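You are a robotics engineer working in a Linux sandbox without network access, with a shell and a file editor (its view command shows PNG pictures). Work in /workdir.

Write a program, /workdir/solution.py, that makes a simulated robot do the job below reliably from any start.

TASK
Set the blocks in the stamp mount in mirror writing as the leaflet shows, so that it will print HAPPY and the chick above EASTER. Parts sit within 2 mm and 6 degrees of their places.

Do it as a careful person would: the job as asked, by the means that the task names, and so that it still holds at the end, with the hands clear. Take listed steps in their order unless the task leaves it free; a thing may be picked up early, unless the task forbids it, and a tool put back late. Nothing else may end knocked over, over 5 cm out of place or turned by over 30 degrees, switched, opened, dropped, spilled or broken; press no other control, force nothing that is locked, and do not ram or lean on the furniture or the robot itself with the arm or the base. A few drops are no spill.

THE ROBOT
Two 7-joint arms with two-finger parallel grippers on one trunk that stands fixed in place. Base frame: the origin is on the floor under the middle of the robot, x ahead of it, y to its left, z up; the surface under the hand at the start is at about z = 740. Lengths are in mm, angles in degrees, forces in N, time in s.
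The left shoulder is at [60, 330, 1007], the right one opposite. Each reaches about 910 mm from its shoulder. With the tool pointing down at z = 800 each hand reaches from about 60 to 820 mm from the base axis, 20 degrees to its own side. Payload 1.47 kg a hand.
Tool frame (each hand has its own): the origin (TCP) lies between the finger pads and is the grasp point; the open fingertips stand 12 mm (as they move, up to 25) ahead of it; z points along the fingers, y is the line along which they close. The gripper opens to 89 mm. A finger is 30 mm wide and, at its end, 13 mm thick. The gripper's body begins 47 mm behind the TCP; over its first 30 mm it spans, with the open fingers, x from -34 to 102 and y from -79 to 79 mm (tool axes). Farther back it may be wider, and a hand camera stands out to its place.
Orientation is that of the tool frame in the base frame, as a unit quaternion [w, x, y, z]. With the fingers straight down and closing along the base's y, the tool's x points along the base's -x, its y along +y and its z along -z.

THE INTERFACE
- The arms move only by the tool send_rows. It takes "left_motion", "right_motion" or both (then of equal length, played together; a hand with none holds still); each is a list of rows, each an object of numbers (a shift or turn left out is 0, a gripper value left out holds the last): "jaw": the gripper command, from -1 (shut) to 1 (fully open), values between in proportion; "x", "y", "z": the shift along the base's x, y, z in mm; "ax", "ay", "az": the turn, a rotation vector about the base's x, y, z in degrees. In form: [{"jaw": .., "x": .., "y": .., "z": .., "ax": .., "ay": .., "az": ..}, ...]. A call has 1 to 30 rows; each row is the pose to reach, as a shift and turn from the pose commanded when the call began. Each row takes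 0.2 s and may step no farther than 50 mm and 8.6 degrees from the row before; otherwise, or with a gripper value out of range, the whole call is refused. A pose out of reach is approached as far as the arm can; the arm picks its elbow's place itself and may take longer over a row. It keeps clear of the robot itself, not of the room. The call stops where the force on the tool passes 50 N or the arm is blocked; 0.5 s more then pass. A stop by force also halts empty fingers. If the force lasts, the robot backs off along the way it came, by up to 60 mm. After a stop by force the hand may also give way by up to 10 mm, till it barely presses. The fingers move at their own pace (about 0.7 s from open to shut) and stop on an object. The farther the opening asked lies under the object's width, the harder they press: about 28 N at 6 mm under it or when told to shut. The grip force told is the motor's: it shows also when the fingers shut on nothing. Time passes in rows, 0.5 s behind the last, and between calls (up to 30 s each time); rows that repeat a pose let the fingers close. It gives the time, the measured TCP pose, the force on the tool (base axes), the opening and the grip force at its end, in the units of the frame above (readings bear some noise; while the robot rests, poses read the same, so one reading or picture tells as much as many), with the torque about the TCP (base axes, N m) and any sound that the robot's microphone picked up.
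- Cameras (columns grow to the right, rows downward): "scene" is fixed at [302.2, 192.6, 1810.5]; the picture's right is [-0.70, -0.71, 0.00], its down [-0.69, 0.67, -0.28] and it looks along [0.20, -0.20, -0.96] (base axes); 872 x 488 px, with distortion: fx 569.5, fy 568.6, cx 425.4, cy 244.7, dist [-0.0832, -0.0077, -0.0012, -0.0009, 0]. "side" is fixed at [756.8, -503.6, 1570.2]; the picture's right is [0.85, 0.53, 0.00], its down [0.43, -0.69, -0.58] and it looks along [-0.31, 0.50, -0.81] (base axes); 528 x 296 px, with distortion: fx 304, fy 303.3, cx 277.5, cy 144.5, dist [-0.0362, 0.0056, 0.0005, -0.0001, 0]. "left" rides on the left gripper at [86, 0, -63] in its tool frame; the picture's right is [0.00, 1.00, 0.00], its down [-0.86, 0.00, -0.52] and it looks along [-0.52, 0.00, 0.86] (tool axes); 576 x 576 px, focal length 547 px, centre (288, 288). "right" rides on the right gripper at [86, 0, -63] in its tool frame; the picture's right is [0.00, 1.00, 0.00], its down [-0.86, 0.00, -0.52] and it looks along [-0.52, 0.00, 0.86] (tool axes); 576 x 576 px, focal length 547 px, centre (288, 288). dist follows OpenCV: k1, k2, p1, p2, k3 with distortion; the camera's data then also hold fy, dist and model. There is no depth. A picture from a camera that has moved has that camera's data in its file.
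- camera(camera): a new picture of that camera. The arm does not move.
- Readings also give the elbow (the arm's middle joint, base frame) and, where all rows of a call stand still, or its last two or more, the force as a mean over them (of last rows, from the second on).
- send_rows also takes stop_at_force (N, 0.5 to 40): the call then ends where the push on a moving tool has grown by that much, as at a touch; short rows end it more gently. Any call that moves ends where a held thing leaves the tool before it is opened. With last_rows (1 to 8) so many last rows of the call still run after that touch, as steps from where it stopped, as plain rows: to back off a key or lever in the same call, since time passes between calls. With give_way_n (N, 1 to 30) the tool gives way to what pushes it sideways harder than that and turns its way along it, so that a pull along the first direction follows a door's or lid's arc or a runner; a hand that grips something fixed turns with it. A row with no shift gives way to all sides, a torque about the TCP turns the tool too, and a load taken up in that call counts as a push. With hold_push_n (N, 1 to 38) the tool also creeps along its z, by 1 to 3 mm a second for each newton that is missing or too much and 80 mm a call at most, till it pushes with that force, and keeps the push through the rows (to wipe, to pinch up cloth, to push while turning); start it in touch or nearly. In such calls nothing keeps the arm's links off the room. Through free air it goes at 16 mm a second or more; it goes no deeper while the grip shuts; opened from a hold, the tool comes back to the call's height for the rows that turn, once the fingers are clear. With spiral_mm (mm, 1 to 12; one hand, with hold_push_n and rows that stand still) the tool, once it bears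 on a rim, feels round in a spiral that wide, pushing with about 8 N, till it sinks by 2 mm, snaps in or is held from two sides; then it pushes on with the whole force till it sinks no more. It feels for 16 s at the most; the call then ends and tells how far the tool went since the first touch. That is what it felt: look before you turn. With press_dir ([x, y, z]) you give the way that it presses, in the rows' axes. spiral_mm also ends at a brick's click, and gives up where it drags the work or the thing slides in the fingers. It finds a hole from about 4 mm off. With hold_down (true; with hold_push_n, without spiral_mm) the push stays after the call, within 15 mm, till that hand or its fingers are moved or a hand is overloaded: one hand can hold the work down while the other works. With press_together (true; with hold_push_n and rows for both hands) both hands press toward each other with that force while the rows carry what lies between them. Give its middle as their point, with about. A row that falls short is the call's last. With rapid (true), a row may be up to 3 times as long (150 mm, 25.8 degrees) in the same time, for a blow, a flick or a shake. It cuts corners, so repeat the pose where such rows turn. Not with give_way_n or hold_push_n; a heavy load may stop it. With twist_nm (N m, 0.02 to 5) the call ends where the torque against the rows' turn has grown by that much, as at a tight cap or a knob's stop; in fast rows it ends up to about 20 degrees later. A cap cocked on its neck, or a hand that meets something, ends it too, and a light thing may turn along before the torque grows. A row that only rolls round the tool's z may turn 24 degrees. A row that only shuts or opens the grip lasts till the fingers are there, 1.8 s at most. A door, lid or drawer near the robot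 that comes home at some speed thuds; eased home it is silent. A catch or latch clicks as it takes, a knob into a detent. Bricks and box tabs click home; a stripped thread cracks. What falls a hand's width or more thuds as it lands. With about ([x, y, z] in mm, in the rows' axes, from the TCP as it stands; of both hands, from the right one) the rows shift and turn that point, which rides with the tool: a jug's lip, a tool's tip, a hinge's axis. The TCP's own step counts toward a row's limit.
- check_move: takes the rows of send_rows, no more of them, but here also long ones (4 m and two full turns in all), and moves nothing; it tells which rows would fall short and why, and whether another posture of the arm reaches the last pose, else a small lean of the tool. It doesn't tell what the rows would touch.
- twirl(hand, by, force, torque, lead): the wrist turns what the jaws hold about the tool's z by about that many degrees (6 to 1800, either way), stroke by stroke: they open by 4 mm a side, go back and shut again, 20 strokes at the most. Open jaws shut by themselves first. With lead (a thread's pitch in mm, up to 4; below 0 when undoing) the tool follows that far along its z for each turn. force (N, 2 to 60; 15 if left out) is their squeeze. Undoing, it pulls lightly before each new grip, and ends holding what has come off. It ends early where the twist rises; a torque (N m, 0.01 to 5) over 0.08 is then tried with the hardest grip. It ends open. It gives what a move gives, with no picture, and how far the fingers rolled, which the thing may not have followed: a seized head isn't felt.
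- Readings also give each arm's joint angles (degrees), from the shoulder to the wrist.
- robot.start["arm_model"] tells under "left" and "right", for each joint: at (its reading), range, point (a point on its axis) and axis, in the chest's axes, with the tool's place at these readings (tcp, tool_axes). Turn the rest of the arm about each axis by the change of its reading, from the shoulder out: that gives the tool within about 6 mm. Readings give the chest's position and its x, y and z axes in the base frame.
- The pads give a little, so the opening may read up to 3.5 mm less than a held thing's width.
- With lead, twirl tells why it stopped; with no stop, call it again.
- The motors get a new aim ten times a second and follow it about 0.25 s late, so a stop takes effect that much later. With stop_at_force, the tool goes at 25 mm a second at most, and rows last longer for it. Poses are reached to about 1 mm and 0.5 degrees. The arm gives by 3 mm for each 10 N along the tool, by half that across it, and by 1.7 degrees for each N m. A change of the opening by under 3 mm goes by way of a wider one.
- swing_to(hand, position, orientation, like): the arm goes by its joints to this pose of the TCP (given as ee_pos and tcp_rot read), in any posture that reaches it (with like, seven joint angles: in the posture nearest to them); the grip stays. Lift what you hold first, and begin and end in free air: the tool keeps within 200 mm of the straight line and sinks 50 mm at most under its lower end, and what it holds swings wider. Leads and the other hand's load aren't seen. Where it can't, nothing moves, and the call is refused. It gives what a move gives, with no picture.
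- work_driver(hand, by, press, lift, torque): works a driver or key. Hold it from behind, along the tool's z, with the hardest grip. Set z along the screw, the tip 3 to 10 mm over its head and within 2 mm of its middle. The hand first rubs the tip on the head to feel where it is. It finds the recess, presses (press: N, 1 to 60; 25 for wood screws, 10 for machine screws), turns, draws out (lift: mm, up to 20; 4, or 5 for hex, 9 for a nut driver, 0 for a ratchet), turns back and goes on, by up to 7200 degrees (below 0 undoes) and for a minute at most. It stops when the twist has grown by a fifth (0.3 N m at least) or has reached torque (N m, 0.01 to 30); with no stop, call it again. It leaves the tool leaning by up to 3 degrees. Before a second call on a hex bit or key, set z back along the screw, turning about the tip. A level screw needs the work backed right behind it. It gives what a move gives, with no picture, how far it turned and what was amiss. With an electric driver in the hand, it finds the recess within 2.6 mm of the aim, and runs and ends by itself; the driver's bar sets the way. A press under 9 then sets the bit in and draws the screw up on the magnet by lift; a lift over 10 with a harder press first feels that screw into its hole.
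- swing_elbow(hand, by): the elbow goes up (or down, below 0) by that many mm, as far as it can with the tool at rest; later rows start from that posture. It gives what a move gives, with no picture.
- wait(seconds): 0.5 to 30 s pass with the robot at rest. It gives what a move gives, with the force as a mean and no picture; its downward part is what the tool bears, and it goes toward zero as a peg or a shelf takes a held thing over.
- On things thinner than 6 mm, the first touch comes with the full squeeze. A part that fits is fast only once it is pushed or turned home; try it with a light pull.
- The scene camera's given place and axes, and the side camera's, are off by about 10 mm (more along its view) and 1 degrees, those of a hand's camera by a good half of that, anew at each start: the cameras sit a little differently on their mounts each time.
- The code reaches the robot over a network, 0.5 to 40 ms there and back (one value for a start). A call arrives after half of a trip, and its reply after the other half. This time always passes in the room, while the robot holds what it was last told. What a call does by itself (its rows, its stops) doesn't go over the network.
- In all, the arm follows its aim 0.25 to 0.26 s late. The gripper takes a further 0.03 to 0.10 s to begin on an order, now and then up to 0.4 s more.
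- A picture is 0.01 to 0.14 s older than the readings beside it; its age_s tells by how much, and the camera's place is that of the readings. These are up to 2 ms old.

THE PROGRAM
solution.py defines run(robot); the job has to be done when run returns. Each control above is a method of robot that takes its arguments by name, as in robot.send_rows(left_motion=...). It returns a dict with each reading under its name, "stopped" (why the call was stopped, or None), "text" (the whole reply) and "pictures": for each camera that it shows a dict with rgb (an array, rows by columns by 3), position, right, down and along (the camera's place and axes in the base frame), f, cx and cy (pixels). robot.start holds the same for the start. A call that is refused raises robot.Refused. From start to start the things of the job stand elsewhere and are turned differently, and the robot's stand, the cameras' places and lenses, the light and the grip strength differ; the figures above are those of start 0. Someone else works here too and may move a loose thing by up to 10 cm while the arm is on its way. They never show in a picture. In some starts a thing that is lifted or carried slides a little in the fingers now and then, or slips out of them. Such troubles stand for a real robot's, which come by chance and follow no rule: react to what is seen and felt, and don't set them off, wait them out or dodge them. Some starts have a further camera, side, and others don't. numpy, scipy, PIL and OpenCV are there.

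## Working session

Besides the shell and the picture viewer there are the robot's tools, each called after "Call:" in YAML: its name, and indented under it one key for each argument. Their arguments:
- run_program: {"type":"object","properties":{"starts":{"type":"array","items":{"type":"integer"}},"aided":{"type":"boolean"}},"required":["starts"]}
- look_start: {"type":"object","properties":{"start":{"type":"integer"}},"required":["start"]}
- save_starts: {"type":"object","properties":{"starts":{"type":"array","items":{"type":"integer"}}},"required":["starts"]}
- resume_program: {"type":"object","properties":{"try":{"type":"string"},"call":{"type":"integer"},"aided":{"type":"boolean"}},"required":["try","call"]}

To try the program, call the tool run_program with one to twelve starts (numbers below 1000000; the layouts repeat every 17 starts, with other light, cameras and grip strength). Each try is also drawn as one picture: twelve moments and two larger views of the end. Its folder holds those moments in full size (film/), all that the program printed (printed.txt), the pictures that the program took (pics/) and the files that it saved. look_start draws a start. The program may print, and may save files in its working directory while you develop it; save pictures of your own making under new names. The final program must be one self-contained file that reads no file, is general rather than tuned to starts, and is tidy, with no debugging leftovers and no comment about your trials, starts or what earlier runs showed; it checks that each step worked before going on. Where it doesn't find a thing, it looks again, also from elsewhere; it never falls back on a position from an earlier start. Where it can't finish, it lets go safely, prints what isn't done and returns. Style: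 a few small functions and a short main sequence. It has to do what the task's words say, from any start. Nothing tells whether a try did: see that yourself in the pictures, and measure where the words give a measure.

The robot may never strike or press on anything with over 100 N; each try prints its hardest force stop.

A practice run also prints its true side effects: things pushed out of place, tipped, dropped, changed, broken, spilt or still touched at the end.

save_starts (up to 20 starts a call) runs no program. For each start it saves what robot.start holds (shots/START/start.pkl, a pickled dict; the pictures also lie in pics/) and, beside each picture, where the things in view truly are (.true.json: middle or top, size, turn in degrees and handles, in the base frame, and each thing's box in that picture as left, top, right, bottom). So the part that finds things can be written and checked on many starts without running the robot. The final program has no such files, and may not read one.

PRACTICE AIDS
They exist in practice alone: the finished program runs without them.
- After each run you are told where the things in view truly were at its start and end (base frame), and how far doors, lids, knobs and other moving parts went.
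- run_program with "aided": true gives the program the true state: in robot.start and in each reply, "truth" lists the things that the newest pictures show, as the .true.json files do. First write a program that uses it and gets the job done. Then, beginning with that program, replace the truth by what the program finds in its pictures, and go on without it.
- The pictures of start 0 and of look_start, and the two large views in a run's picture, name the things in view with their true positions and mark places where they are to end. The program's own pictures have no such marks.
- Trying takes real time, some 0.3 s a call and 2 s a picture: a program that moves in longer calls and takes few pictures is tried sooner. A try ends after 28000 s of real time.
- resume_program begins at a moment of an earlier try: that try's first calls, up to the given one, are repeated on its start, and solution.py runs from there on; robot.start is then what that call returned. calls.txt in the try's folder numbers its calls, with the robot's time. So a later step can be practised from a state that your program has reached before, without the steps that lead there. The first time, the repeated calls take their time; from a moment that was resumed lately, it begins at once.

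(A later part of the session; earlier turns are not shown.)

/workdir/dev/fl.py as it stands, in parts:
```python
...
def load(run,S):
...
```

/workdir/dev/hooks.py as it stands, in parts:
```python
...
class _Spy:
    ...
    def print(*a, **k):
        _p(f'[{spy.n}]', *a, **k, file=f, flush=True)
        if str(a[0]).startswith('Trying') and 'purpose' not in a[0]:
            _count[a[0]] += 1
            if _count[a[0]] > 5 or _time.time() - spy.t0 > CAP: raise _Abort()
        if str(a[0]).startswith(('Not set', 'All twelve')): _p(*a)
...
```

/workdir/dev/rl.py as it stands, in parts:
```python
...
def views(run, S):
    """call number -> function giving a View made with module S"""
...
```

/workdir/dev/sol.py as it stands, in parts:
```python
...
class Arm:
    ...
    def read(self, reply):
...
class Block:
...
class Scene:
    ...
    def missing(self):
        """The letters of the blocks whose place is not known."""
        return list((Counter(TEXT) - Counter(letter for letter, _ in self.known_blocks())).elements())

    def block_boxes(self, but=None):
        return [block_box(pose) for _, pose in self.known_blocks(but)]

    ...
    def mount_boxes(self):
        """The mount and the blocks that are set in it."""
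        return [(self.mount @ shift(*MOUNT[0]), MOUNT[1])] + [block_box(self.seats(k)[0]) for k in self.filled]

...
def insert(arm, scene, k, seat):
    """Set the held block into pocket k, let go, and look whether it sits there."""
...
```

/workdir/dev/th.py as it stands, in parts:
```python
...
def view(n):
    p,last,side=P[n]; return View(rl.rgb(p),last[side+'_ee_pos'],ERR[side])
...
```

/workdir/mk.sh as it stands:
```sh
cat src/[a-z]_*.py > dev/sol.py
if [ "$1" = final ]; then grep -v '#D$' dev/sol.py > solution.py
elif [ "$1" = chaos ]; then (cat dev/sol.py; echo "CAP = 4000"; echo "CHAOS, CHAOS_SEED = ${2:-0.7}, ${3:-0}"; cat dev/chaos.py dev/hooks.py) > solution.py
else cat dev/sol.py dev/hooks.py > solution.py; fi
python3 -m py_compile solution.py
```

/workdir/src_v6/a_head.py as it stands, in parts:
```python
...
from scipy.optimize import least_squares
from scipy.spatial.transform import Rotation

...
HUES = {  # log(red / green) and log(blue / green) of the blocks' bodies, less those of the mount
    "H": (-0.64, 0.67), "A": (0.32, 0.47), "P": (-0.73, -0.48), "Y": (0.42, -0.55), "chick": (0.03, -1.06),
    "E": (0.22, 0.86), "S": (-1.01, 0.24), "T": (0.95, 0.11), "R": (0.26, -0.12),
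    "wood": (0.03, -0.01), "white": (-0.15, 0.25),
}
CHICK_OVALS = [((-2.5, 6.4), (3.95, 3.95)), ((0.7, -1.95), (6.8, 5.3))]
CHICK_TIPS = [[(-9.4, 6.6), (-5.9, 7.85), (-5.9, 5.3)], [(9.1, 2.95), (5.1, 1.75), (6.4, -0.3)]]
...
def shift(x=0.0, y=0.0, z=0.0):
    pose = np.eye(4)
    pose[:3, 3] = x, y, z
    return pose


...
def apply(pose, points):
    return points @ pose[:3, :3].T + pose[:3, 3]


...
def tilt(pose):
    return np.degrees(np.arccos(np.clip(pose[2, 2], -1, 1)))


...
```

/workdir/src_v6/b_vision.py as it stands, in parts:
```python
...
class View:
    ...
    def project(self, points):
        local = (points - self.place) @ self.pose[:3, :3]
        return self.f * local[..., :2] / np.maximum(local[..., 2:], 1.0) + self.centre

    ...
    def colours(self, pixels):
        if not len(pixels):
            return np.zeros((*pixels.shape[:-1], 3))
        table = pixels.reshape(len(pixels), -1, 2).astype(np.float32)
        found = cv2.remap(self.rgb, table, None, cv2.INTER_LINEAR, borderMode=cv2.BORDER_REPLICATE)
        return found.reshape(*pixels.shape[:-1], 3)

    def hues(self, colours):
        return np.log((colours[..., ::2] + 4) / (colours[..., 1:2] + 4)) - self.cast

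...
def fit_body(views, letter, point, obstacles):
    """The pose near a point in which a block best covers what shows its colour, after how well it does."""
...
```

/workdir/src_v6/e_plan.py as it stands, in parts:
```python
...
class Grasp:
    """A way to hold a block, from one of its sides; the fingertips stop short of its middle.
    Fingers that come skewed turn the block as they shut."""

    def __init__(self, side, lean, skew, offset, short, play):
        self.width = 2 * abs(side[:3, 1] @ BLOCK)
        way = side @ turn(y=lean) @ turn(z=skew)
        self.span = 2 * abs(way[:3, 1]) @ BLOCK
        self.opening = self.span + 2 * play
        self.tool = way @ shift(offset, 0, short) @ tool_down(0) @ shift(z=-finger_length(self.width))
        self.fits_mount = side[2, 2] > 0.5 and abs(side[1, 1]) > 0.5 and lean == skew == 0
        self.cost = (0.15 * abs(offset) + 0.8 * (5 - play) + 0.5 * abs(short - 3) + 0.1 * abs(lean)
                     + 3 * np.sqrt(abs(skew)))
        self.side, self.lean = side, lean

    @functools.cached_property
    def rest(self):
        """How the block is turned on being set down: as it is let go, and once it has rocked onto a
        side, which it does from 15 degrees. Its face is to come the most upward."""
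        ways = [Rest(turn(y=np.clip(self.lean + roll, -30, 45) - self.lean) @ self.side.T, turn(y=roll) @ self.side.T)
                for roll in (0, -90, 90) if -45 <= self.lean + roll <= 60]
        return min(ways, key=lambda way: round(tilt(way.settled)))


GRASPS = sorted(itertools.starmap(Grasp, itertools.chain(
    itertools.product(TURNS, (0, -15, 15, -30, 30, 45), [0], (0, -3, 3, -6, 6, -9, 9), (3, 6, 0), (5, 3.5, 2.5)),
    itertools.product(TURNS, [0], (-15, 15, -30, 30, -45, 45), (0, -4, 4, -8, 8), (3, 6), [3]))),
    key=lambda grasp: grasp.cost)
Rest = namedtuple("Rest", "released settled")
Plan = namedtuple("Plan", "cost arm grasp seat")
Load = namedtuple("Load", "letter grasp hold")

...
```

View /workdir/v/a.png

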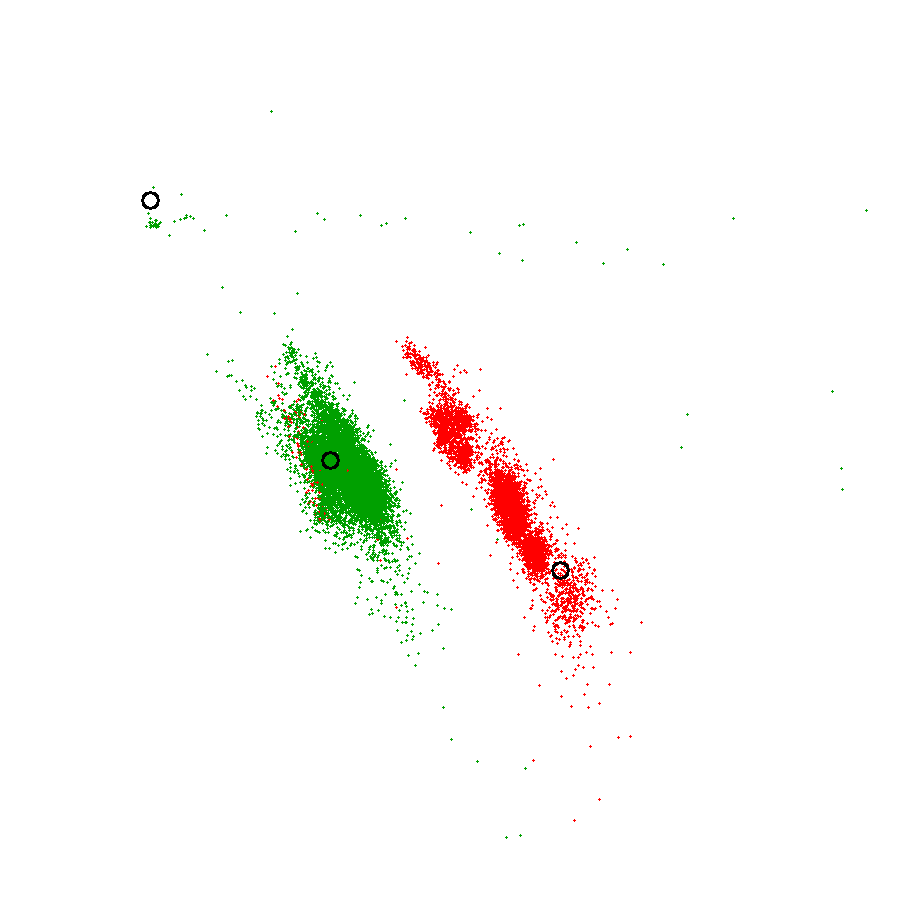

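```bash
cd /workdir && ls runs/017_start0 runs/018_start17; python3 - <<'E'
import pickle
for i,e in enumerate(pickle.load(open('dev/events.pkl','rb'))): print(i,e['run'],e['n'],e['letter'],len(e['ns']),[(x['centre'],x['tilt']) for x in e['odd']])
E
cat dev/hooks.py; grep -n "hue_names\|HUES" src/*.py; grep -c "fit\|colour" runs/017*/debug.txt runs/018*/debug.txt
```

```text
runs/017_start0:
calls.txt
debug.txt
film
film.png
log.pkl
pics
printed.txt
solution.py
states.pkl

runs/018_start17:
calls.txt
debug.txt
film
film.png
log.pkl
pics
printed.txt
solution.py
states.pkl
0 runs/015_start0 106 H 8 [([614.0, -25.0, 758.0], 90)]
1 runs/015_start0 182 A 8 [([482.0, 139.0, 765.0], 73)]
2 runs/015_start0 239 A 8 [([660.0, 154.0, 758.0], 90), ([482.0, 139.0, 765.0], 73)]
3 runs/015_start0 294 P 8 [([660.0, 154.0, 758.0], 90), ([482.0, 139.0, 765.0], 73)]
4 runs/015_start0 374 A 8 [([482.0, 139.0, 765.0], 73)]
5 runs/015_start0 434 * 8 [([436.0, -210.0, 761.0], 90), ([482.0, 139.0, 765.0], 73)]
6 runs/015_start0 512 * 8 [([436.0, -210.0, 761.0], 90), ([482.0, 139.0, 765.0], 73)]
7 runs/015_start1 107 H 8 [([566.0, -92.0, 764.0], 180)]
8 runs/015_start1 299 * 8 [([710.0, 105.0, 756.0], 107)]
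9 runs/015_start1 379 * 8 [([710.0, 105.0, 756.0], 107)]
10 runs/015_start1 413 * 8 [([710.0, 105.0, 756.0], 107)]
11 runs/015_start1 450 * 8 [([710.0, 104.0, 756.0], 107)]
12 runs/015_start1 492 * 8 [([710.0, 107.0, 756.0], 107)]
13 runs/015_start1 529 * 8 [([711.0, 108.0, 755.0], 107)]
14 runs/015_start1 554 * 8 [([711.0, 108.0, 755.0], 107)]
15 runs/015_start1 594 * 8 [([712.0, 109.0, 755.0], 106)]
16 runs/015_start4 206 Y 8 [([334.0, -171.0, 758.0], 90)]
17 runs/015_start4 313 * 8 [([435.0, 135.0, 764.0], 180)]
18 runs/015_start4 360 * 8 [([441.0, 216.0, 758.0], 90)]
19 runs/015_start4 406 * 8 [([441.0, 216.0, 764.0], 180)]
20 runs/015_start4 457 * 8 [([437.0, 244.0, 761.0], 90)]
21 runs/015_start4 488 * 8 [([437.0, 244.0, 761.0], 90)]
22 runs/015_start4 521 * 8 [([437.0, 244.0, 761.0], 90)]
23 runs/015_start4 679 T 8 [([491.0, -57.0, 758.0], 90)]
24 runs/015_start4 713 T 8 [([491.0, -57.0, 758.0], 90)]
25 runs/015_start4 814 E 8 [([401.0, -26.0, 812.0], 43)]
26 runs/015_start4 913 R 8 [([386.0, 126.0, 758.0], 90)]
27 runs/015_start4 993 R 8 [([386.0, 126.0, 758.0], 90)]
28 runs/015_start4 1017 R 8 [([386.0, 126.0, 758.0], 90)]
29 runs/015_start4 1099 R 8 [([386.0, 126.0, 758.0], 90)]
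30 runs/015_start4 1123 R 8 [([386.0, 126.0, 758.0], 90)]
31 runs/015_start5 180 P 8 [([534.0, -54.0, 758.0], 90)]
32 runs/015_start5 235 P 8 [([534.0, -54.0, 758.0], 90)]
33 runs/015_start5 361 E 8 [([408.0, -165.0, 758.0], 90)]
34 runs/015_start5 440 E 8 [([408.0, -165.0, 758.0], 90), ([401.0, -84.0, 811.0], 51)]
35 runs/015_start5 440 S 8 [([408.0, -165.0, 758.0], 90), ([401.0, -84.0, 811.0], 51)]
36 runs/015_start5 537 E 8 [([409.0, -162.0, 758.0], 90)]
37 runs/015_start5 574 E 8 [([410.0, -162.0, 758.0], 90)]
38 runs/015_start5 608 E 8 [([410.0, -160.0, 758.0], 90)]
39 runs/015_start5 687 R 8 [([375.0, 98.0, 758.0], 90)]
40 runs/015_start5 767 R 8 [([375.0, 98.0, 758.0], 90)]
41 runs/015_start5 791 R 8 [([375.0, 98.0, 758.0], 90)]
42 runs/015_start5 815 R 8 [([375.0, 98.0, 758.0], 90)]
43 runs/015_start5 839 R 8 [([375.0, 98.0, 758.0], 90)]
44 runs/015_start5 863 R 8 [([375.0, 98.0, 758.0], 90)]
45 runs/015_start5 887 R 8 [([375.0, 98.0, 758.0], 90)]
46 runs/015_start5 922 R 8 [([375.0, 98.0, 758.0], 90)]
47 runs/015_start5 1002 R 8 [([375.0, 98.0, 758.0], 90)]


# ---- development hooks
import pickle as _pickle, time as _time
np.set_printoptions(precision=2, suppress=True, linewidth=200)
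_run = run
CAP = globals().get("CAP", 4000)
class _Abort(BaseException): pass
class _Spy:
    def __init__(s, robot):
        s._r, s.log, s.n = robot, [], 0
        s.t0 = _time.time()
        s.start, s.Refused = robot.start, robot.Refused
    def __getattr__(s, name):
        def call(**kw):
            if _time.time() - s.t0 > CAP: raise _Abort()
            rep = getattr(s._r, name)(**kw)
            s.n += 1
            keep = dict(rep)
            if 'pictures' in keep:
                keep['pictures'] = {c: {a: b for a, b in p.items() if a != 'rgb'} for c, p in rep['pictures'].items()}
            s.log.append((s.n, name, kw, keep))
            return rep
        return call
_states, _count = [], Counter()
_obc = Scene.observe_by_colour
def _obc2(self, views, letter, point):
    import copy
    _states.append((_spy.n, copy.deepcopy(self), letter, point, len(views)))
    return _obc(self, views, letter, point)
Scene.observe_by_colour = _obc2
def run(robot):
    global print, _spy
    import builtins; _spy = spy = _Spy(robot); _p = builtins.print
    f = open('debug.txt', 'w')
    def print(*a, **k):
        _p(f'[{spy.n}]', *a, **k, file=f, flush=True)
        if str(a[0]).startswith('Trying') and 'purpose' not in a[0]:
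            _count[a[0]] += 1
            if _count[a[0]] > 5 or _time.time() - spy.t0 > CAP: raise _Abort()
        if str(a[0]).startswith(('Not set', 'All twelve')): _p(*a)
    t0 = _time.process_time()
    try:
        _run(spy)
    except _Abort:
        _p('ABORTED'); _p('ABORTED', file=f)
    finally:
        _p('cpu', round(_time.process_time() - t0), 'real', round(_time.time() - spy.t0), file=f); f.close()
        _pickle.dump(spy.log, open('log.pkl', 'wb'))
        _pickle.dump([(n, dict(mount=s.mount, leaflet=s.leaflet, filled=s.filled, loose=[(b.letter, b.pose, b.reach) for b in s.loose]), l, p, c) for n, s, l, p, c in _states], open('states.pkl', 'wb'))
src/a_head.py:39:HUES = {  # log(red / green) and log(blue / green) of the blocks' bodies, less those of the mount
src/b_vision.py:381:def hue_names(view, colours):
src/b_vision.py:383:    gaps = np.linalg.norm(view.hues(colours)[..., None, :] - list(HUES.values()), axis=-1)
src/b_vision.py:384:    return np.array(list(HUES))[gaps.argmin(axis=-1)]
src/b_vision.py:393:    names = hue_names(view, view.rgb[rows, columns])
src/b_vision.py:434:        names = hue_names(view, view.colours(pixels))
runs/017_start0/debug.txt:5
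runs/017_start14/debug.txt:7
runs/017_start4/debug.txt:6
runs/017_start5/debug.txt:3
runs/018_start1006/debug.txt:0
runs/018_start1010/debug.txt:0
runs/018_start17/debug.txt:0
runs/018_start18/debug.txt:0
runs/018_start21/debug.txt:0
runs/018_start22/debug.txt:0
```

```bash
cd /workdir && python3 dev/mkev.py runs/017_start0 runs/017_start14 runs/017_start4 runs/017_start5; grep -n "spot\|body\|colour" runs/017*/debug.txt | cut -c1-170 | head -70; sed -n 374,402p src/b_vision.py; grep -n "def observe_by_colour" -A12 src/d_scene.py
```

```text
0 017_start0 273 Y [([720.0, 22.0, 750.0], -6.0, 90)]
1 017_start0 355 * [([536.0, -95.0, 758.0], 78.0, 90)]
2 017_start0 458 A [([480.0, 87.0, 799.0], -124.0, 90)]
3 017_start0 544 S [([580.0, -80.0, 761.0], -10.0, 90)]
4 017_start0 586 S [([571.0, -155.0, 761.0], -60.0, 90)]
5 017_start14 175 P [([525.0, -316.0, 758.0], -23.0, 90)]
6 017_start14 351 * [([400.0, -101.0, 764.0], -88.0, 180)]
7 017_start14 397 * [([483.0, 57.0, 761.0], -60.0, 90)]
8 017_start14 559 T [([474.0, -110.0, 798.0], 2.0, 150)]
9 017_start14 601 T [([481.0, -305.0, 764.0], 0.0, 180)]
10 017_start14 646 T [([481.0, -361.0, 761.0], -2.0, 90)]
11 017_start14 771 R [([509.0, 6.0, 758.0], 73.0, 90)]
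12 017_start4 200 P [([625.0, 41.0, 750.0], -160.0, 90)]
13 017_start4 239 P [([561.0, 156.0, 758.0], 134.0, 90)]
14 017_start4 345 Y [([314.0, -188.0, 761.0], 46.0, 90)]
15 017_start4 423 * [([359.0, 130.0, 761.0], 145.0, 90)]
16 017_start4 458 * [([359.0, 130.0, 761.0], 145.0, 90)]
17 017_start4 565 E [([477.0, -225.0, 758.0], -166.0, 90)]
18 017_start5 197 P [([581.0, -9.0, 758.0], -146.0, 90)]
19 017_start5 397 S [([402.0, -66.0, 810.0], 90.0, 51)]
20 017_start5 538 R [([363.0, 106.0, 758.0], -171.0, 90)]
{'name': 'letter block', 'centre': [363.0, 106.0, 758.0], 'size': [21.0, 27.0, 32.0], 'yaw': -171.0, 'tilt': 90, 'foot_top_z': [748.0, 769.0]}
runs/017_start0/debug.txt:88:[273]    by colour Y [721.86  22.31 750.36] 0.67 (array([720.75,  23.05, 749.9 ]), 86)
runs/017_start0/debug.txt:89:[273]    spot R [695.83 218.49 757.16] 0.55
runs/017_start0/debug.txt:118:[355]    by colour * [536.38 -93.71 758.36] 0.63 (array([537.  , -93.62, 757.6 ]), 89)
runs/017_start0/debug.txt:160:[458]    by colour A [481.32  86.48 799.36] 0.82 (array([481.26,  86.51, 799.07]), 89)
runs/017_start0/debug.txt:189:[544]    by colour S [579.57 -80.44 761.36] 0.78 (array([579.54, -80.15, 760.72]), 88)
runs/017_start0/debug.txt:190:[549]    body S 0.78
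runs/017_start0/debug.txt:203:[586]    spot S [ 563.03 -159.58  756.83] 0.62
runs/017_start0/debug.txt:204:[586]    by colour S [ 563.03 -159.58  756.83] 0.76 (array([ 570.45, -154.68,  760.86]), 88)
runs/017_start0/debug.txt:205:[592]    body S 0.33
runs/017_start14/debug.txt:54:[175]    by colour P [ 526.13 -316.08  758.5 ] 0.69 (array([ 525.66, -316.12,  758.21]), 88)
runs/017_start14/debug.txt:120:[351]    spot * [394.88 -99.87 757.83] 0.63
runs/017_start14/debug.txt:121:[351]    by colour * [394.88 -99.87 757.83] 0.65 (array([ 400.07, -101.16,  763.97]), 178)
runs/017_start14/debug.txt:122:[358]    body * 0.79
runs/017_start14/debug.txt:135:[397]    by colour * [483.76  56.97 761.5 ] 0.61 (array([483.44,  57.19, 760.49]), 86)
runs/017_start14/debug.txt:201:[559]    spot T [ 472.01 -106.92  802.6 ] 0.62
runs/017_start14/debug.txt:202:[559]    by colour T [ 472.01 -106.92  802.6 ] 0.76 (array([ 473.91, -112.32,  799.35]), 119)
runs/017_start14/debug.txt:203:[564]    body T 0.75
runs/017_start14/debug.txt:215:[601]    spot T [ 478.89 -302.87  757.33] 0.68
runs/017_start14/debug.txt:216:[601]    by colour T [ 478.89 -302.87  757.33] 0.73 (array([ 481.48, -305.08,  764.24]), 177)
runs/017_start14/debug.txt:217:[607]    body T 0.76
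runs/017_start14/debug.txt:229:[646]    by colour T [ 481.04 -359.44  761.5 ] 0.71 (array([ 481.48, -360.35,  760.96]), 88)
runs/017_start14/debug.txt:281:[771]    by colour R [509.13   4.6  758.5 ] 0.41 (array([509.68,   4.9 , 757.23]), 85)
runs/017_start4/debug.txt:57:[173]    spot P [616.73  41.81 756.4 ] 0.5
runs/017_start4/debug.txt:58:[173]    spot P [616.73  41.81 756.4 ] 0.5
runs/017_start4/debug.txt:68:[200]    spot P [623.73  41.81 756.38] 0.67
runs/017_start4/debug.txt:69:[200]    by colour P [623.73  41.81 756.38] 0.8 (array([623.99,  41.42, 750.53]), 90)
runs/017_start4/debug.txt:70:[204]    body P 0.83
runs/017_start4/debug.txt:82:[239]    by colour P [559.79 156.57 758.25] 0.82 (array([560.04, 156.16, 758.33]), 89)
runs/017_start4/debug.txt:110:[320]    spot Y [ 308.7  -182.14  757.7 ] 0.63
runs/017_start4/debug.txt:111:[320]    spot Y [ 308.7  -182.14  757.7 ] 0.63
runs/017_start4/debug.txt:121:[345]    spot Y [ 308.7  -182.14  757.7 ] 0.48
runs/017_start4/debug.txt:122:[345]    by colour Y [ 308.7  -182.14  757.7 ] 0.46 (array([ 313.63, -188.23,  759.87]), 83)
runs/017_start4/debug.txt:123:[350]    body Y 0.06
runs/017_start4/debug.txt:151:[423]    spot * [357.74 125.85 757.3 ] 0.58
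runs/017_start4/debug.txt:152:[423]    by colour * [357.74 125.85 757.3 ] 0.77 (array([358.09, 130.07, 759.95]), 87)
runs/017_start4/debug.txt:153:[429]    body * -0.12
runs/017_start4/debug.txt:163:[458]    spot * [357.74 125.85 757.3 ] 0.64
runs/017_start4/debug.txt:164:[458]    by colour * [357.74 125.85 757.3 ] 0.69 (array([358.47, 129.44, 760.66]), 87)
runs/017_start4/debug.txt:165:[458]    spot R [371.77 293.85 757.12] 0.54
runs/017_start4/debug.txt:166:[458]    spot R [371.77 293.85 757.12] 0.54
runs/017_start4/debug.txt:168:[466]    body * 0.49
runs/017_start4/debug.txt:196:[541]    spot E [ 476.69 -217.17  757.11] 0.48
runs/017_start4/debug.txt:197:[541]    spot E [ 476.69 -217.17  757.11] 0.48
runs/017_start4/debug.txt:206:[565]    spot E [ 469.69 -224.16  757.14] 0.66
runs/017_start4/debug.txt:207:[565]    by colour E [ 469.69 -224.16  757.14] 0.77 (array([ 476.75, -225.31,  757.89]), 88)
runs/017_start4/debug.txt:234:[627]    spot A [420.88 -70.12 802.21] 0.2
runs/017_start4/debug.txt:235:[627]    spot A [420.88 -70.12 802.21] 0.2
runs/017_start4/debug.txt:252:[680]    spot A [420.88 -70.12 802.21] 0.23
runs/017_start4/debug.txt:262:[707]    spot A [420.88 -70.12 802.21] 0.13
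runs/017_start4/debug.txt:263:[707]    spot A [420.88 -70.12 802.21] 0.13
runs/017_start4/debug.txt:280:[759]    spot A [420.88 -70.12 802.21] 0.22
runs/017_start4/debug.txt:290:[786]    spot A [420.88 -70.12 802.21] 0.12
runs/017_start4/debug.txt:291:[786]    spot A [420.88 -70.12 802.21] 0.12
runs/017_start4/debug.txt:308:[838]    spot A [420.88 -70.12 802.21] 0.21
runs/017_start5/debug.txt:58:[197]    by colour P [581.71  -7.69 758.3 ] 0.83 (array([581.48,  -8.36, 758.28]), 89)
runs/017_start5/debug.txt:149:[397]    by colour S [405.39 -68.97 812.36] 0.73 (array([401.47, -65.5 , 809.57]), 52)
runs/017_start5/debug.txt:202:[538]    spot R [371.67  98.27 757.59] 0.48
runs/017_start5/debug.txt:203:[538]    by colour R [371.67  98.27 757.59] 0.5 (array([363.78, 104.77, 757.01]), 86)
runs/017_start5/debug.txt:204:[544]    body R 0.32

# ---------------------------------------------------------------- finding a block by its colour

def grid(*axes):
    return np.stack(np.meshgrid(*axes, indexing="ij"), axis=-1)


def hue_names(view, colours):
    """For each colour, the letter of the block that it is likest, or "wood" or "white"."""
    gaps = np.linalg.norm(view.hues(colours)[..., None, :] - list(HUES.values()), axis=-1)
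    return np.array(list(HUES))[gaps.argmin(axis=-1)]


def colour_votes(view, letter, points, obstacles):
    """1 where a point shows in this block's colour, -1 in another, 0 if hidden or on a face."""
    pixels, votes = view.project(points), np.zeros(len(points))
    seen = view.holds(pixels, 1)
    seen[seen] = view.sees(points[seen], obstacles + view.hand)
    columns, rows = np.round(pixels[seen]).astype(int).T
    names = hue_names(view, view.rgb[rows, columns])
    votes[seen] = np.where(names == letter, 1, np.where(np.isin(names, ("white", "T")), 0, -1))
    return votes


def occupancy(views, letter, places, obstacles):
    """For a grid of places, how likely each is to lie inside a block of this colour."""
    votes = np.array([colour_votes(view, letter, places.reshape(-1, 3), obstacles) for view in views])
    share = np.sum(votes > 0, axis=0) / (np.sum(votes != 0, axis=0) + 0.5)
    return share.reshape(places.shape[:-1]) ** 2
164:    def observe_by_colour(self, views, letter, point):
165-        """Note a block at a point from its outline in several pictures, whichever way it lies."""
166-        score, pose = fit_body(views, letter, point, self.mount_boxes()[:1] + self.block_boxes())
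167-        print("   by colour", letter, point, round(score, 2), pose is not None and (pose[:3, 3], round(tilt(pose))))  #D
168-        if score > 0.4:
169-            flat, height = lying_flat(pose)
170-            flat[2, 3] = self.ground_under(pose, height) + height
171-            pose = flat if angle(pose, flat) < 7 and distance(pose, flat) < 3 else pose
172-            self.note(Block(letter, pose, CLOSE / 2, outlined=True))
173-        return score > 0.4
174-
175-    def observe_round(self, views, point):
176-        """Note the blocks that lie over near a point, from pictures that were taken all round it."""
```

```bash
cd /workdir && cat dev/ed.py; cp dev/sol.py dev/sol_019.py; python3 - <<'E'
import re
p='src/b_vision.py'; s=open(p).read()
old=s[s.index('def hue_names'):s.index('def colour_votes')]
new='''def under_glare(hue, glare):
    """The hue of a surface that also mirrors this share of colourless light."""
    red, blue = np.subtract(hue, GREY)
    light = np.exp(2.2 * np.array([red, 0, blue]))
    light = light / light.max() + glare
    return np.log(light[::2] / light[1]) / 2.2 + GREY


PALETTE = KDTree([under_glare(hue, glare) for hue in HUES.values() for glare in GLARES])


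def hue_names(view, colours):
    """For each colour, the letter of the block that it is likest, or "wood" or "white"."""
    return np.repeat(list(HUES), len(GLARES))[PALETTE.query(view.hues(colours))[1]]


'''
open(p,'w').write(s.replace(old,new))
p='src/a_head.py'; s=open(p).read()
s=s.replace('''    "wood": (0.03, -0.01), "white": (-0.15, 0.25),
}
''','''    "wood": (0.06, -0.08), "white": (-0.15, 0.25),
}
GREY = (-0.19, 0.3)
GLARES = np.linspace(0, 0.55, 12) ** 2
''').replace('from scipy.spatial.transform','from scipy.spatial import KDTree\nfrom scipy.spatial.transform')
open(p,'w').write(s)
E
sh mk.sh final
cat > dev/t_gl.py <<'E'
import sys,time,importlib,io,contextlib; sys.path.insert(0,'dev')
import numpy as np, pickle, rl, fl
np.set_printoptions(precision=1, suppress=True, linewidth=200)
S=importlib.import_module(sys.argv[1])
EV=pickle.load(open('dev/events.pkl','rb')); fix=lambda l:'chick' if l=='*' else l
def cases():
    last=None
    for i,e in enumerate(EV):
        if e['run']!=last: g=rl.views(e['run'],S)[2]; last=e['run']
        d=e['st']; s=S.Scene(); s.site=s.mount=d['mount']; s.leaflet,s.filled=d['leaflet'],set(d['filled']); s.loose=[S.Block(fix(b[0]),*b[1:]) for b in d['loose']]
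        yield i,fix(e['letter']),s,[g(n) for n in e['ns']],np.array(e['odd'][0]['centre']),e['odd'][0]['tilt']
    F,get,m,cast=fl.load('runs/019_start26',S)
    for ns in ([398,403,406,409,412,415,418,421],[424,427,430,433,436,439,442,445]):
        s=S.Scene(); s.mount=s.site=m; s.filled=set(range(11)); s.leaflet=(S.shift(800,-140,870),np.array([90,260,170.]))
        yield 26,'R',s,[get(n) for n in ns],np.array([468.5,122.3,758]),90
def quiet(f,*a):
    o=io.StringIO()
    with contextlib.redirect_stdout(o): r=f(*a)
    return r,o.getvalue()
def main():
  for i,L,s,vs,c,tl in cases():
    t0=time.time(); spot,o=quiet(s.colour_spot,vs,L); t1=time.time()
    sc,p=S.fit_body(vs,L,spot if spot is not None else c,s.mount_boxes()[:1]+s.block_boxes()); t2=time.time()
    false=[]
    for M in set(S.TEXT)-{L}-set(s.missing()):
        sp,oo=quiet(s.colour_spot,vs,M); false.append((float(oo.split()[-1]),M,sp))
    false.sort(key=lambda x:-x[0]); w=false[0]
    fs=S.fit_body(vs,w[1],w[2],s.mount_boxes()[:1]+s.block_boxes())[0] if w[2] is not None else 0
    print(f"{i:2} {L:5} spot {o.split()[-1]:4} off {np.linalg.norm(spot-c) if spot is not None else -1:4.0f} fit {sc:.2f} err {np.linalg.norm(S.apply(p,np.array([0,0,1.]))-c):4.1f} tilt {S.tilt(p)-tl:4.0f} | false {w[0]} {w[1]} {fs:.2f} | {t1-t0:.1f} {t2-t1:.1f}s",flush=True)
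if __name__=='__main__': main()
E
(OMP_NUM_THREADS=1 python3 dev/t_gl.py sol_019 > v/o1.txt 2>&1 & OMP_NUM_THREADS=1 python3 dev/t_gl.py sol > v/o2.txt 2>&1; wait); cat v/o1.txt; echo; cat v/o2.txt
```

```text
def sub(path, old, new, count=1):
    s=open(path).read()
    assert old in s, (path, old)
    open(path,'w').write(s.replace(old,new,count))
def cut(path, start, end, new):
    s=open(path).read(); a=s.index(start); b=s.index(end,a) if end else len(s)
    open(path,'w').write(s[:a]+new+s[b:])
 0 Y     spot 0.66 off    8 fit 0.67 err  1.0 tilt   -4 | false 0.27 E 0.00 | 0.1 1.5s
 1 chick spot 0.49 off    8 fit 0.63 err  1.1 tilt   -1 | false 0.31 R 0.00 | 0.1 1.7s
 2 A     spot 0.64 off    4 fit 0.82 err  0.4 tilt   -1 | false 0.32 E 0.81 | 0.2 1.6s
 3 S     spot 0.62 off    6 fit 0.77 err  0.9 tilt   -1 | false 0.33 E 0.72 | 0.1 1.6s
 4 S     spot 0.62 off    9 fit 0.75 err  1.0 tilt   -2 | false 0.32 E 0.00 | 0.1 1.7s
 5 P     spot 0.63 off   10 fit 0.70 err  0.3 tilt   -2 | false 0.26 Y 0.72 | 0.1 1.7s
 6 chick spot 0.63 off    8 fit 0.64 err  1.1 tilt   -1 | false 0.32 E 0.00 | 0.1 1.6s
 7 chick spot 0.54 off    6 fit 0.61 err  0.7 tilt   -4 | false 0.31 R 0.67 | 0.1 1.7s
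 8 T     spot 0.61 off    6 fit 0.76 err  3.4 tilt  -31 | false 0.3 E 0.80 | 0.1 1.6s
 9 T     spot 0.68 off    7 fit 0.73 err  1.0 tilt   -3 | false 0.23 E 0.00 | 0.1 1.6s
10 T     spot 0.65 off   10 fit 0.71 err  0.6 tilt   -2 | false 0.33 H 0.50 | 0.1 1.6s
11 R     spot 0.34 off    9 fit 0.41 err  0.9 tilt   -5 | false 0.12 A 0.00 | 0.1 1.7s
12 P     spot 0.68 off    6 fit 0.80 err  0.8 tilt    0 | false 0.42 R 0.98 | 0.1 1.6s
13 P     spot 0.63 off    5 fit 0.82 err  0.9 tilt   -1 | false 0.29 R 0.00 | 0.1 1.7s
14 Y     spot 0.47 off    8 fit 0.46 err  1.0 tilt   -6 | false 0.32 S 0.80 | 0.1 1.6s
15 chick spot 0.6  off    6 fit 0.77 err  1.5 tilt   -3 | false 0.27 E 0.62 | 0.2 1.7s
16 chick spot 0.61 off    6 fit 0.69 err  0.5 tilt   -4 | false 0.31 E 0.00 | 0.1 1.6s
17 E     spot 0.66 off    9 fit 0.77 err  0.5 tilt   -2 | false 0.28 A 0.00 | 0.1 1.7s
18 P     spot 0.63 off    2 fit 0.83 err  0.6 tilt   -2 | false 0.34 S 0.73 | 0.1 1.7s
19 S     spot 0.62 off    9 fit 0.75 err  1.2 tilt   -1 | false 0.22 T 0.00 | 0.2 1.7s
20 R     spot 0.44 off   12 fit 0.48 err  1.4 tilt   -3 | false 0.13 T 0.00 | 0.1 1.7s
26 R     spot 0.42 off   10 fit 0.37 err  6.3 tilt  -18 | false 0.14 T 0.00 | 0.1 1.7s
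26 R     spot 0.37 off   10 fit 0.35 err  1.3 tilt   -8 | false 0.14 A 0.00 | 0.1 1.6s

 0 Y     spot 0.63 off    8 fit 0.76 err  0.7 tilt   -2 | false 0.28 E 0.00 | 0.1 1.4s
 1 chick spot 0.6  off    6 fit 0.90 err  1.0 tilt    3 | false 0.33 E 0.76 | 0.1 1.6s
 2 A     spot 0.64 off    4 fit 0.48 err  0.8 tilt   -0 | false 0.32 E 0.76 | 0.1 1.6s
 3 S     spot 0.63 off    6 fit 0.79 err  0.6 tilt   -2 | false 0.33 E 0.73 | 0.1 1.6s
 4 S     spot 0.63 off   10 fit 0.79 err  0.9 tilt   -1 | false 0.35 E 0.00 | 0.1 1.6s
 5 P     spot 0.62 off   10 fit 0.77 err  0.5 tilt   -1 | false 0.27 chick 0.67 | 0.1 1.6s
 6 chick spot 0.63 off    8 fit 0.77 err  0.6 tilt   -3 | false 0.31 E 0.00 | 0.1 1.6s
 7 chick spot 0.64 off    6 fit 0.82 err  0.7 tilt    2 | false 0.29 R 0.26 | 0.1 1.6s
 8 T     spot 0.61 off    6 fit 0.81 err  0.7 tilt    1 | false 0.31 E 0.72 | 0.1 1.6s
 9 T     spot 0.69 off    8 fit 0.83 err  1.0 tilt   -2 | false 0.22 E 0.00 | 0.1 1.6s
10 T     spot 0.68 off   10 fit 0.78 err  0.4 tilt   -0 | false 0.33 H 0.46 | 0.1 1.6s
11 R     spot 0.52 off    4 fit 0.53 err  0.8 tilt    1 | false 0.16 T 0.00 | 0.1 1.6s
12 P     spot 0.66 off    6 fit 0.80 err  0.9 tilt    1 | false 0.32 H 0.00 | 0.1 1.6s
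13 P     spot 0.64 off    5 fit 0.80 err  1.1 tilt   -0 | false 0.27 Y 0.00 | 0.1 1.6s
14 Y     spot 0.62 off    8 fit 0.75 err  0.5 tilt   -1 | false 0.33 chick 0.00 | 0.1 1.6s
15 chick spot 0.62 off    6 fit 0.86 err  1.2 tilt    0 | false 0.29 E 0.63 | 0.2 1.6s
16 chick spot 0.64 off    6 fit 0.83 err  0.6 tilt    2 | false 0.32 Y 0.26 | 0.1 1.5s
17 E     spot 0.66 off    9 fit 0.79 err  0.6 tilt   -1 | false 0.28 A 0.00 | 0.1 1.6s
18 P     spot 0.62 off    2 fit 0.83 err  0.6 tilt   -0 | false 0.32 S 0.66 | 0.1 1.6s
19 S     spot 0.63 off    9 fit 0.79 err  0.8 tilt    2 | false 0.23 T 0.00 | 0.2 1.6s
20 R     spot 0.53 off    5 fit 0.52 err  0.3 tilt   -1 | false 0.18 T 0.00 | 0.1 1.6s
26 R     spot 0.62 off    5 fit 0.78 err  1.0 tilt    1 | false 0.18 T 0.00 | 0.1 1.6s
26 R     spot 0.63 off    5 fit 0.77 err  1.4 tilt   -1 | false 0.15 T 0.00 | 0.1 1.6s
```

```bash
cd /workdir && cat > dev/t_gl2.py <<'E'
import sys; sys.path.insert(0,'dev'); want=[int(a) for a in sys.argv[2:]]
from t_gl import *; import cv2
col={'R':(20,70,140),'wood':(90,90,90),'white':(255,255,255),'T':(0,0,255),'A':(200,120,255),'E':(200,0,120),'H':(255,60,0),'P':(0,160,0),'S':(200,200,0),'Y':(0,150,255),'chick':(0,255,255)}
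rows=[]
for i,L,s,vs,c,tl in cases():
    if i not in want: continue
    a=[];b=[]
    for v in vs[-8:]:
        q=v.project(c*1.); crop=cv2.getRectSubPix(v.rgb,(150,150),tuple(map(float,q))); nm=S.hue_names(v,crop); o=np.zeros_like(crop)
        for k,x in col.items(): o[nm==k]=x
        a.append(crop[...,::-1]); b.append(o)
    rows+= [np.hstack(a),np.hstack(b)]
cv2.imwrite('v/a.png',np.vstack(rows).astype(np.uint8))
E
python3 dev/t_gl2.py sol 2 11 20 14
```

```text
(no output)
```

View /workdir/v/a.png

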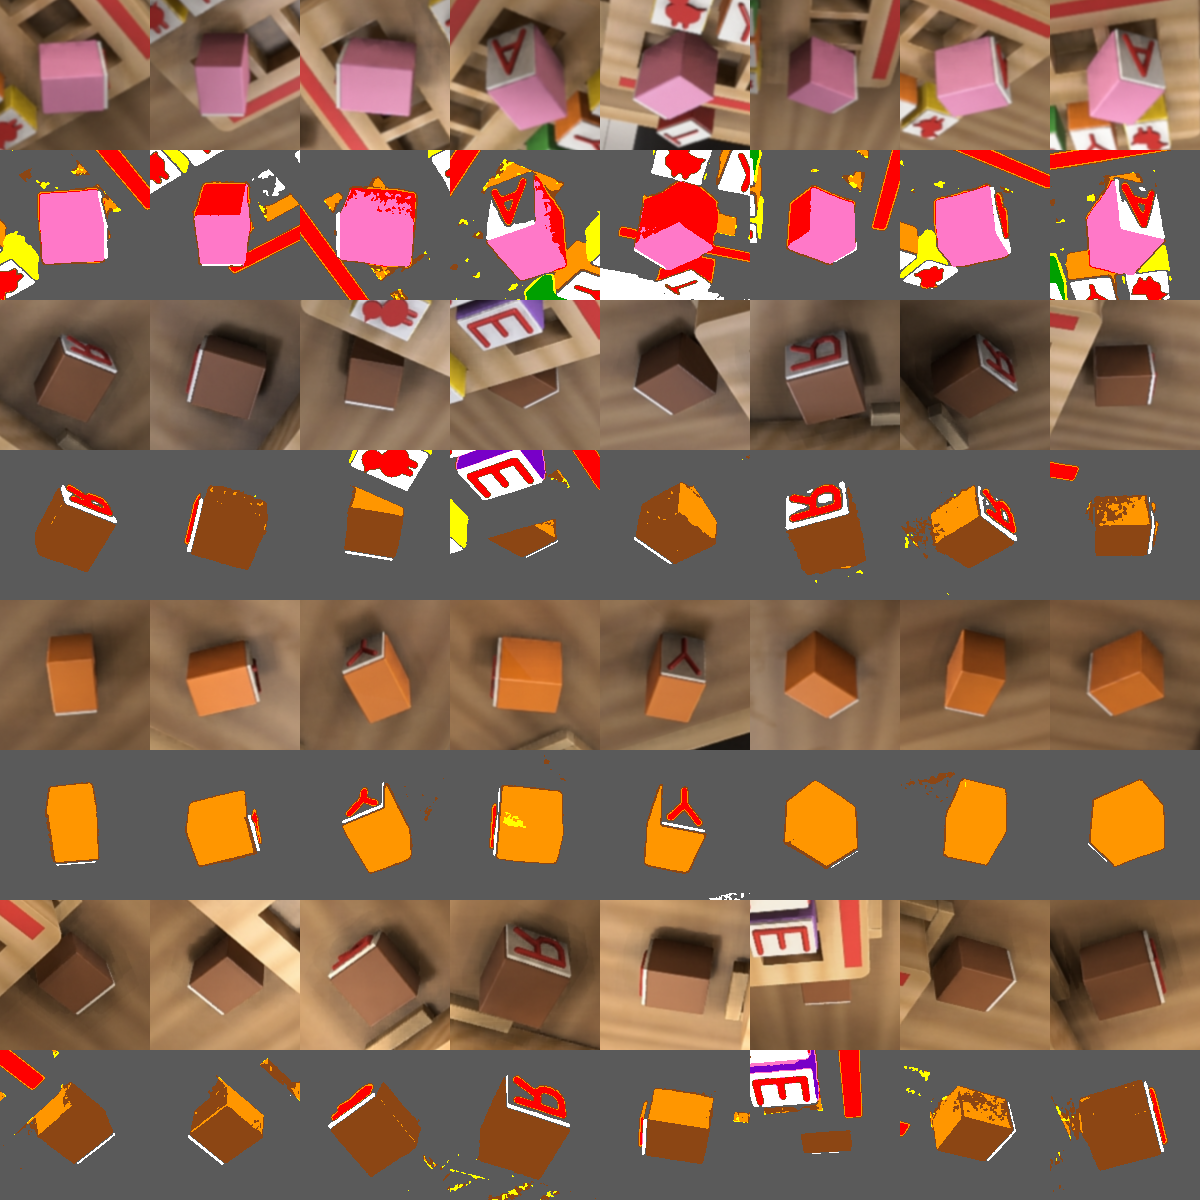

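```bash
cd /workdir && python3 - <<'E'
import sys; sys.path.insert(0,'dev'); from ed import *
cut('src/b_vision.py','PALETTE = KDTree','def colour_votes','''@functools.cache
def palette(letter):
    """Names and hues of what may show; this letter's block and the wood come with any amount of glare."""
    names, hues = zip(*HUES.items(), *[(name, under_glare(HUES[name], most * share ** 2))
                                       for name, most in ((letter, 0.2), ("wood", 0.4))
                                       for share in np.linspace(0.1, 1, 10)])
    return np.array(names), KDTree(hues)


def hue_names(view, colours, letter):
    """For each colour, the letter of the block that it is likest, or "wood" or "white"."""
    names, hues = palette(letter)
    return names[hues.query(view.hues(colours))[1]]


''')
sub('src/b_vision.py','hue_names(view, view.rgb[rows, columns])','hue_names(view, view.rgb[rows, columns], letter)')
sub('src/b_vision.py','hue_names(view, view.colours(pixels))','hue_names(view, view.colours(pixels), letter)')
sub('src/a_head.py','"wood": (0.06, -0.08)','"wood": (0.09, -0.22)')
sub('src/a_head.py','GREY = (-0.19, 0.3)\nGLARES = np.linspace(0, 0.55, 12) ** 2\n','GREY = (-0.19, 0.3)\n')
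sub('dev/t_gl2.py','S.hue_names(v,crop)','S.hue_names(v,crop,L)')
E
sh mk.sh final; (OMP_NUM_THREADS=1 python3 dev/t_gl2.py sol 1 2 11 20 14 & OMP_NUM_THREADS=1 python3 dev/t_gl.py sol > v/o2.txt 2>&1; wait); cat v/o2.txt
```

```text
 0 Y     spot 0.63 off    8 fit 0.77 err  0.6 tilt   -0 | false 0.28 E 0.00 | 0.1 1.4s
 1 chick spot 0.61 off    8 fit 0.88 err  0.9 tilt    1 | false 0.33 E 0.77 | 0.1 1.6s
 2 A     spot 0.63 off    4 fit 0.81 err  0.2 tilt   -0 | false 0.31 E 0.79 | 0.2 1.7s
 3 S     spot 0.63 off    6 fit 0.79 err  0.7 tilt   -2 | false 0.33 E 0.74 | 0.1 1.7s
 4 S     spot 0.62 off   10 fit 0.78 err  0.8 tilt   -1 | false 0.34 E 0.00 | 0.2 1.7s
 5 P     spot 0.62 off   10 fit 0.78 err  0.4 tilt   -2 | false 0.27 Y 0.79 | 0.1 1.7s
 6 chick spot 0.63 off    8 fit 0.76 err  0.4 tilt   -2 | false 0.31 E 0.00 | 0.1 1.6s
 7 chick spot 0.62 off    6 fit 0.81 err  0.5 tilt    1 | false 0.28 R 0.66 | 0.1 1.6s
 8 T     spot 0.61 off    6 fit 0.82 err  3.3 tilt  -34 | false 0.31 E 0.73 | 0.1 1.6s
 9 T     spot 0.69 off    8 fit 0.81 err  1.1 tilt   -1 | false 0.22 E 0.00 | 0.1 1.6s
10 T     spot 0.67 off   10 fit 0.80 err  0.5 tilt   -1 | false 0.33 H 0.47 | 0.1 1.6s
11 R     spot 0.59 off    4 fit 0.78 err  0.9 tilt    1 | false 0.35 Y 0.22 | 0.2 1.6s
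12 P     spot 0.66 off    6 fit 0.81 err  0.7 tilt    0 | false 0.32 H 0.00 | 0.1 1.7s
13 P     spot 0.63 off    5 fit 0.82 err  1.0 tilt    0 | false 0.27 A 0.00 | 0.1 1.9s
14 Y     spot 0.63 off    8 fit 0.75 err  0.6 tilt    0 | false 0.33 S 0.82 | 0.2 2.0s
15 chick spot 0.62 off    6 fit 0.84 err  1.0 tilt   -0 | false 0.3 E 0.64 | 0.2 2.0s
16 chick spot 0.63 off    6 fit 0.82 err  0.6 tilt    1 | false 0.32 E 0.00 | 0.2 1.7s
17 E     spot 0.65 off    9 fit 0.80 err  0.6 tilt   -1 | false 0.28 A 0.00 | 0.1 1.8s
18 P     spot 0.63 off    2 fit 0.84 err  0.5 tilt   -1 | false 0.32 S 0.71 | 0.1 1.7s
19 S     spot 0.62 off    9 fit 0.80 err  0.6 tilt    2 | false 0.23 T 0.00 | 0.2 1.8s
20 R     spot 0.63 off    5 fit 0.81 err  0.2 tilt   -0 | false 0.3 Y 0.18 | 0.2 2.1s
26 R     spot 0.63 off    5 fit 0.84 err  1.0 tilt    1 | false 0.41 Y 0.27 | 0.2 1.7s
26 R     spot 0.64 off    5 fit 0.80 err  1.3 tilt   -1 | false 0.31 Y 0.15 | 0.1 2.5s
```

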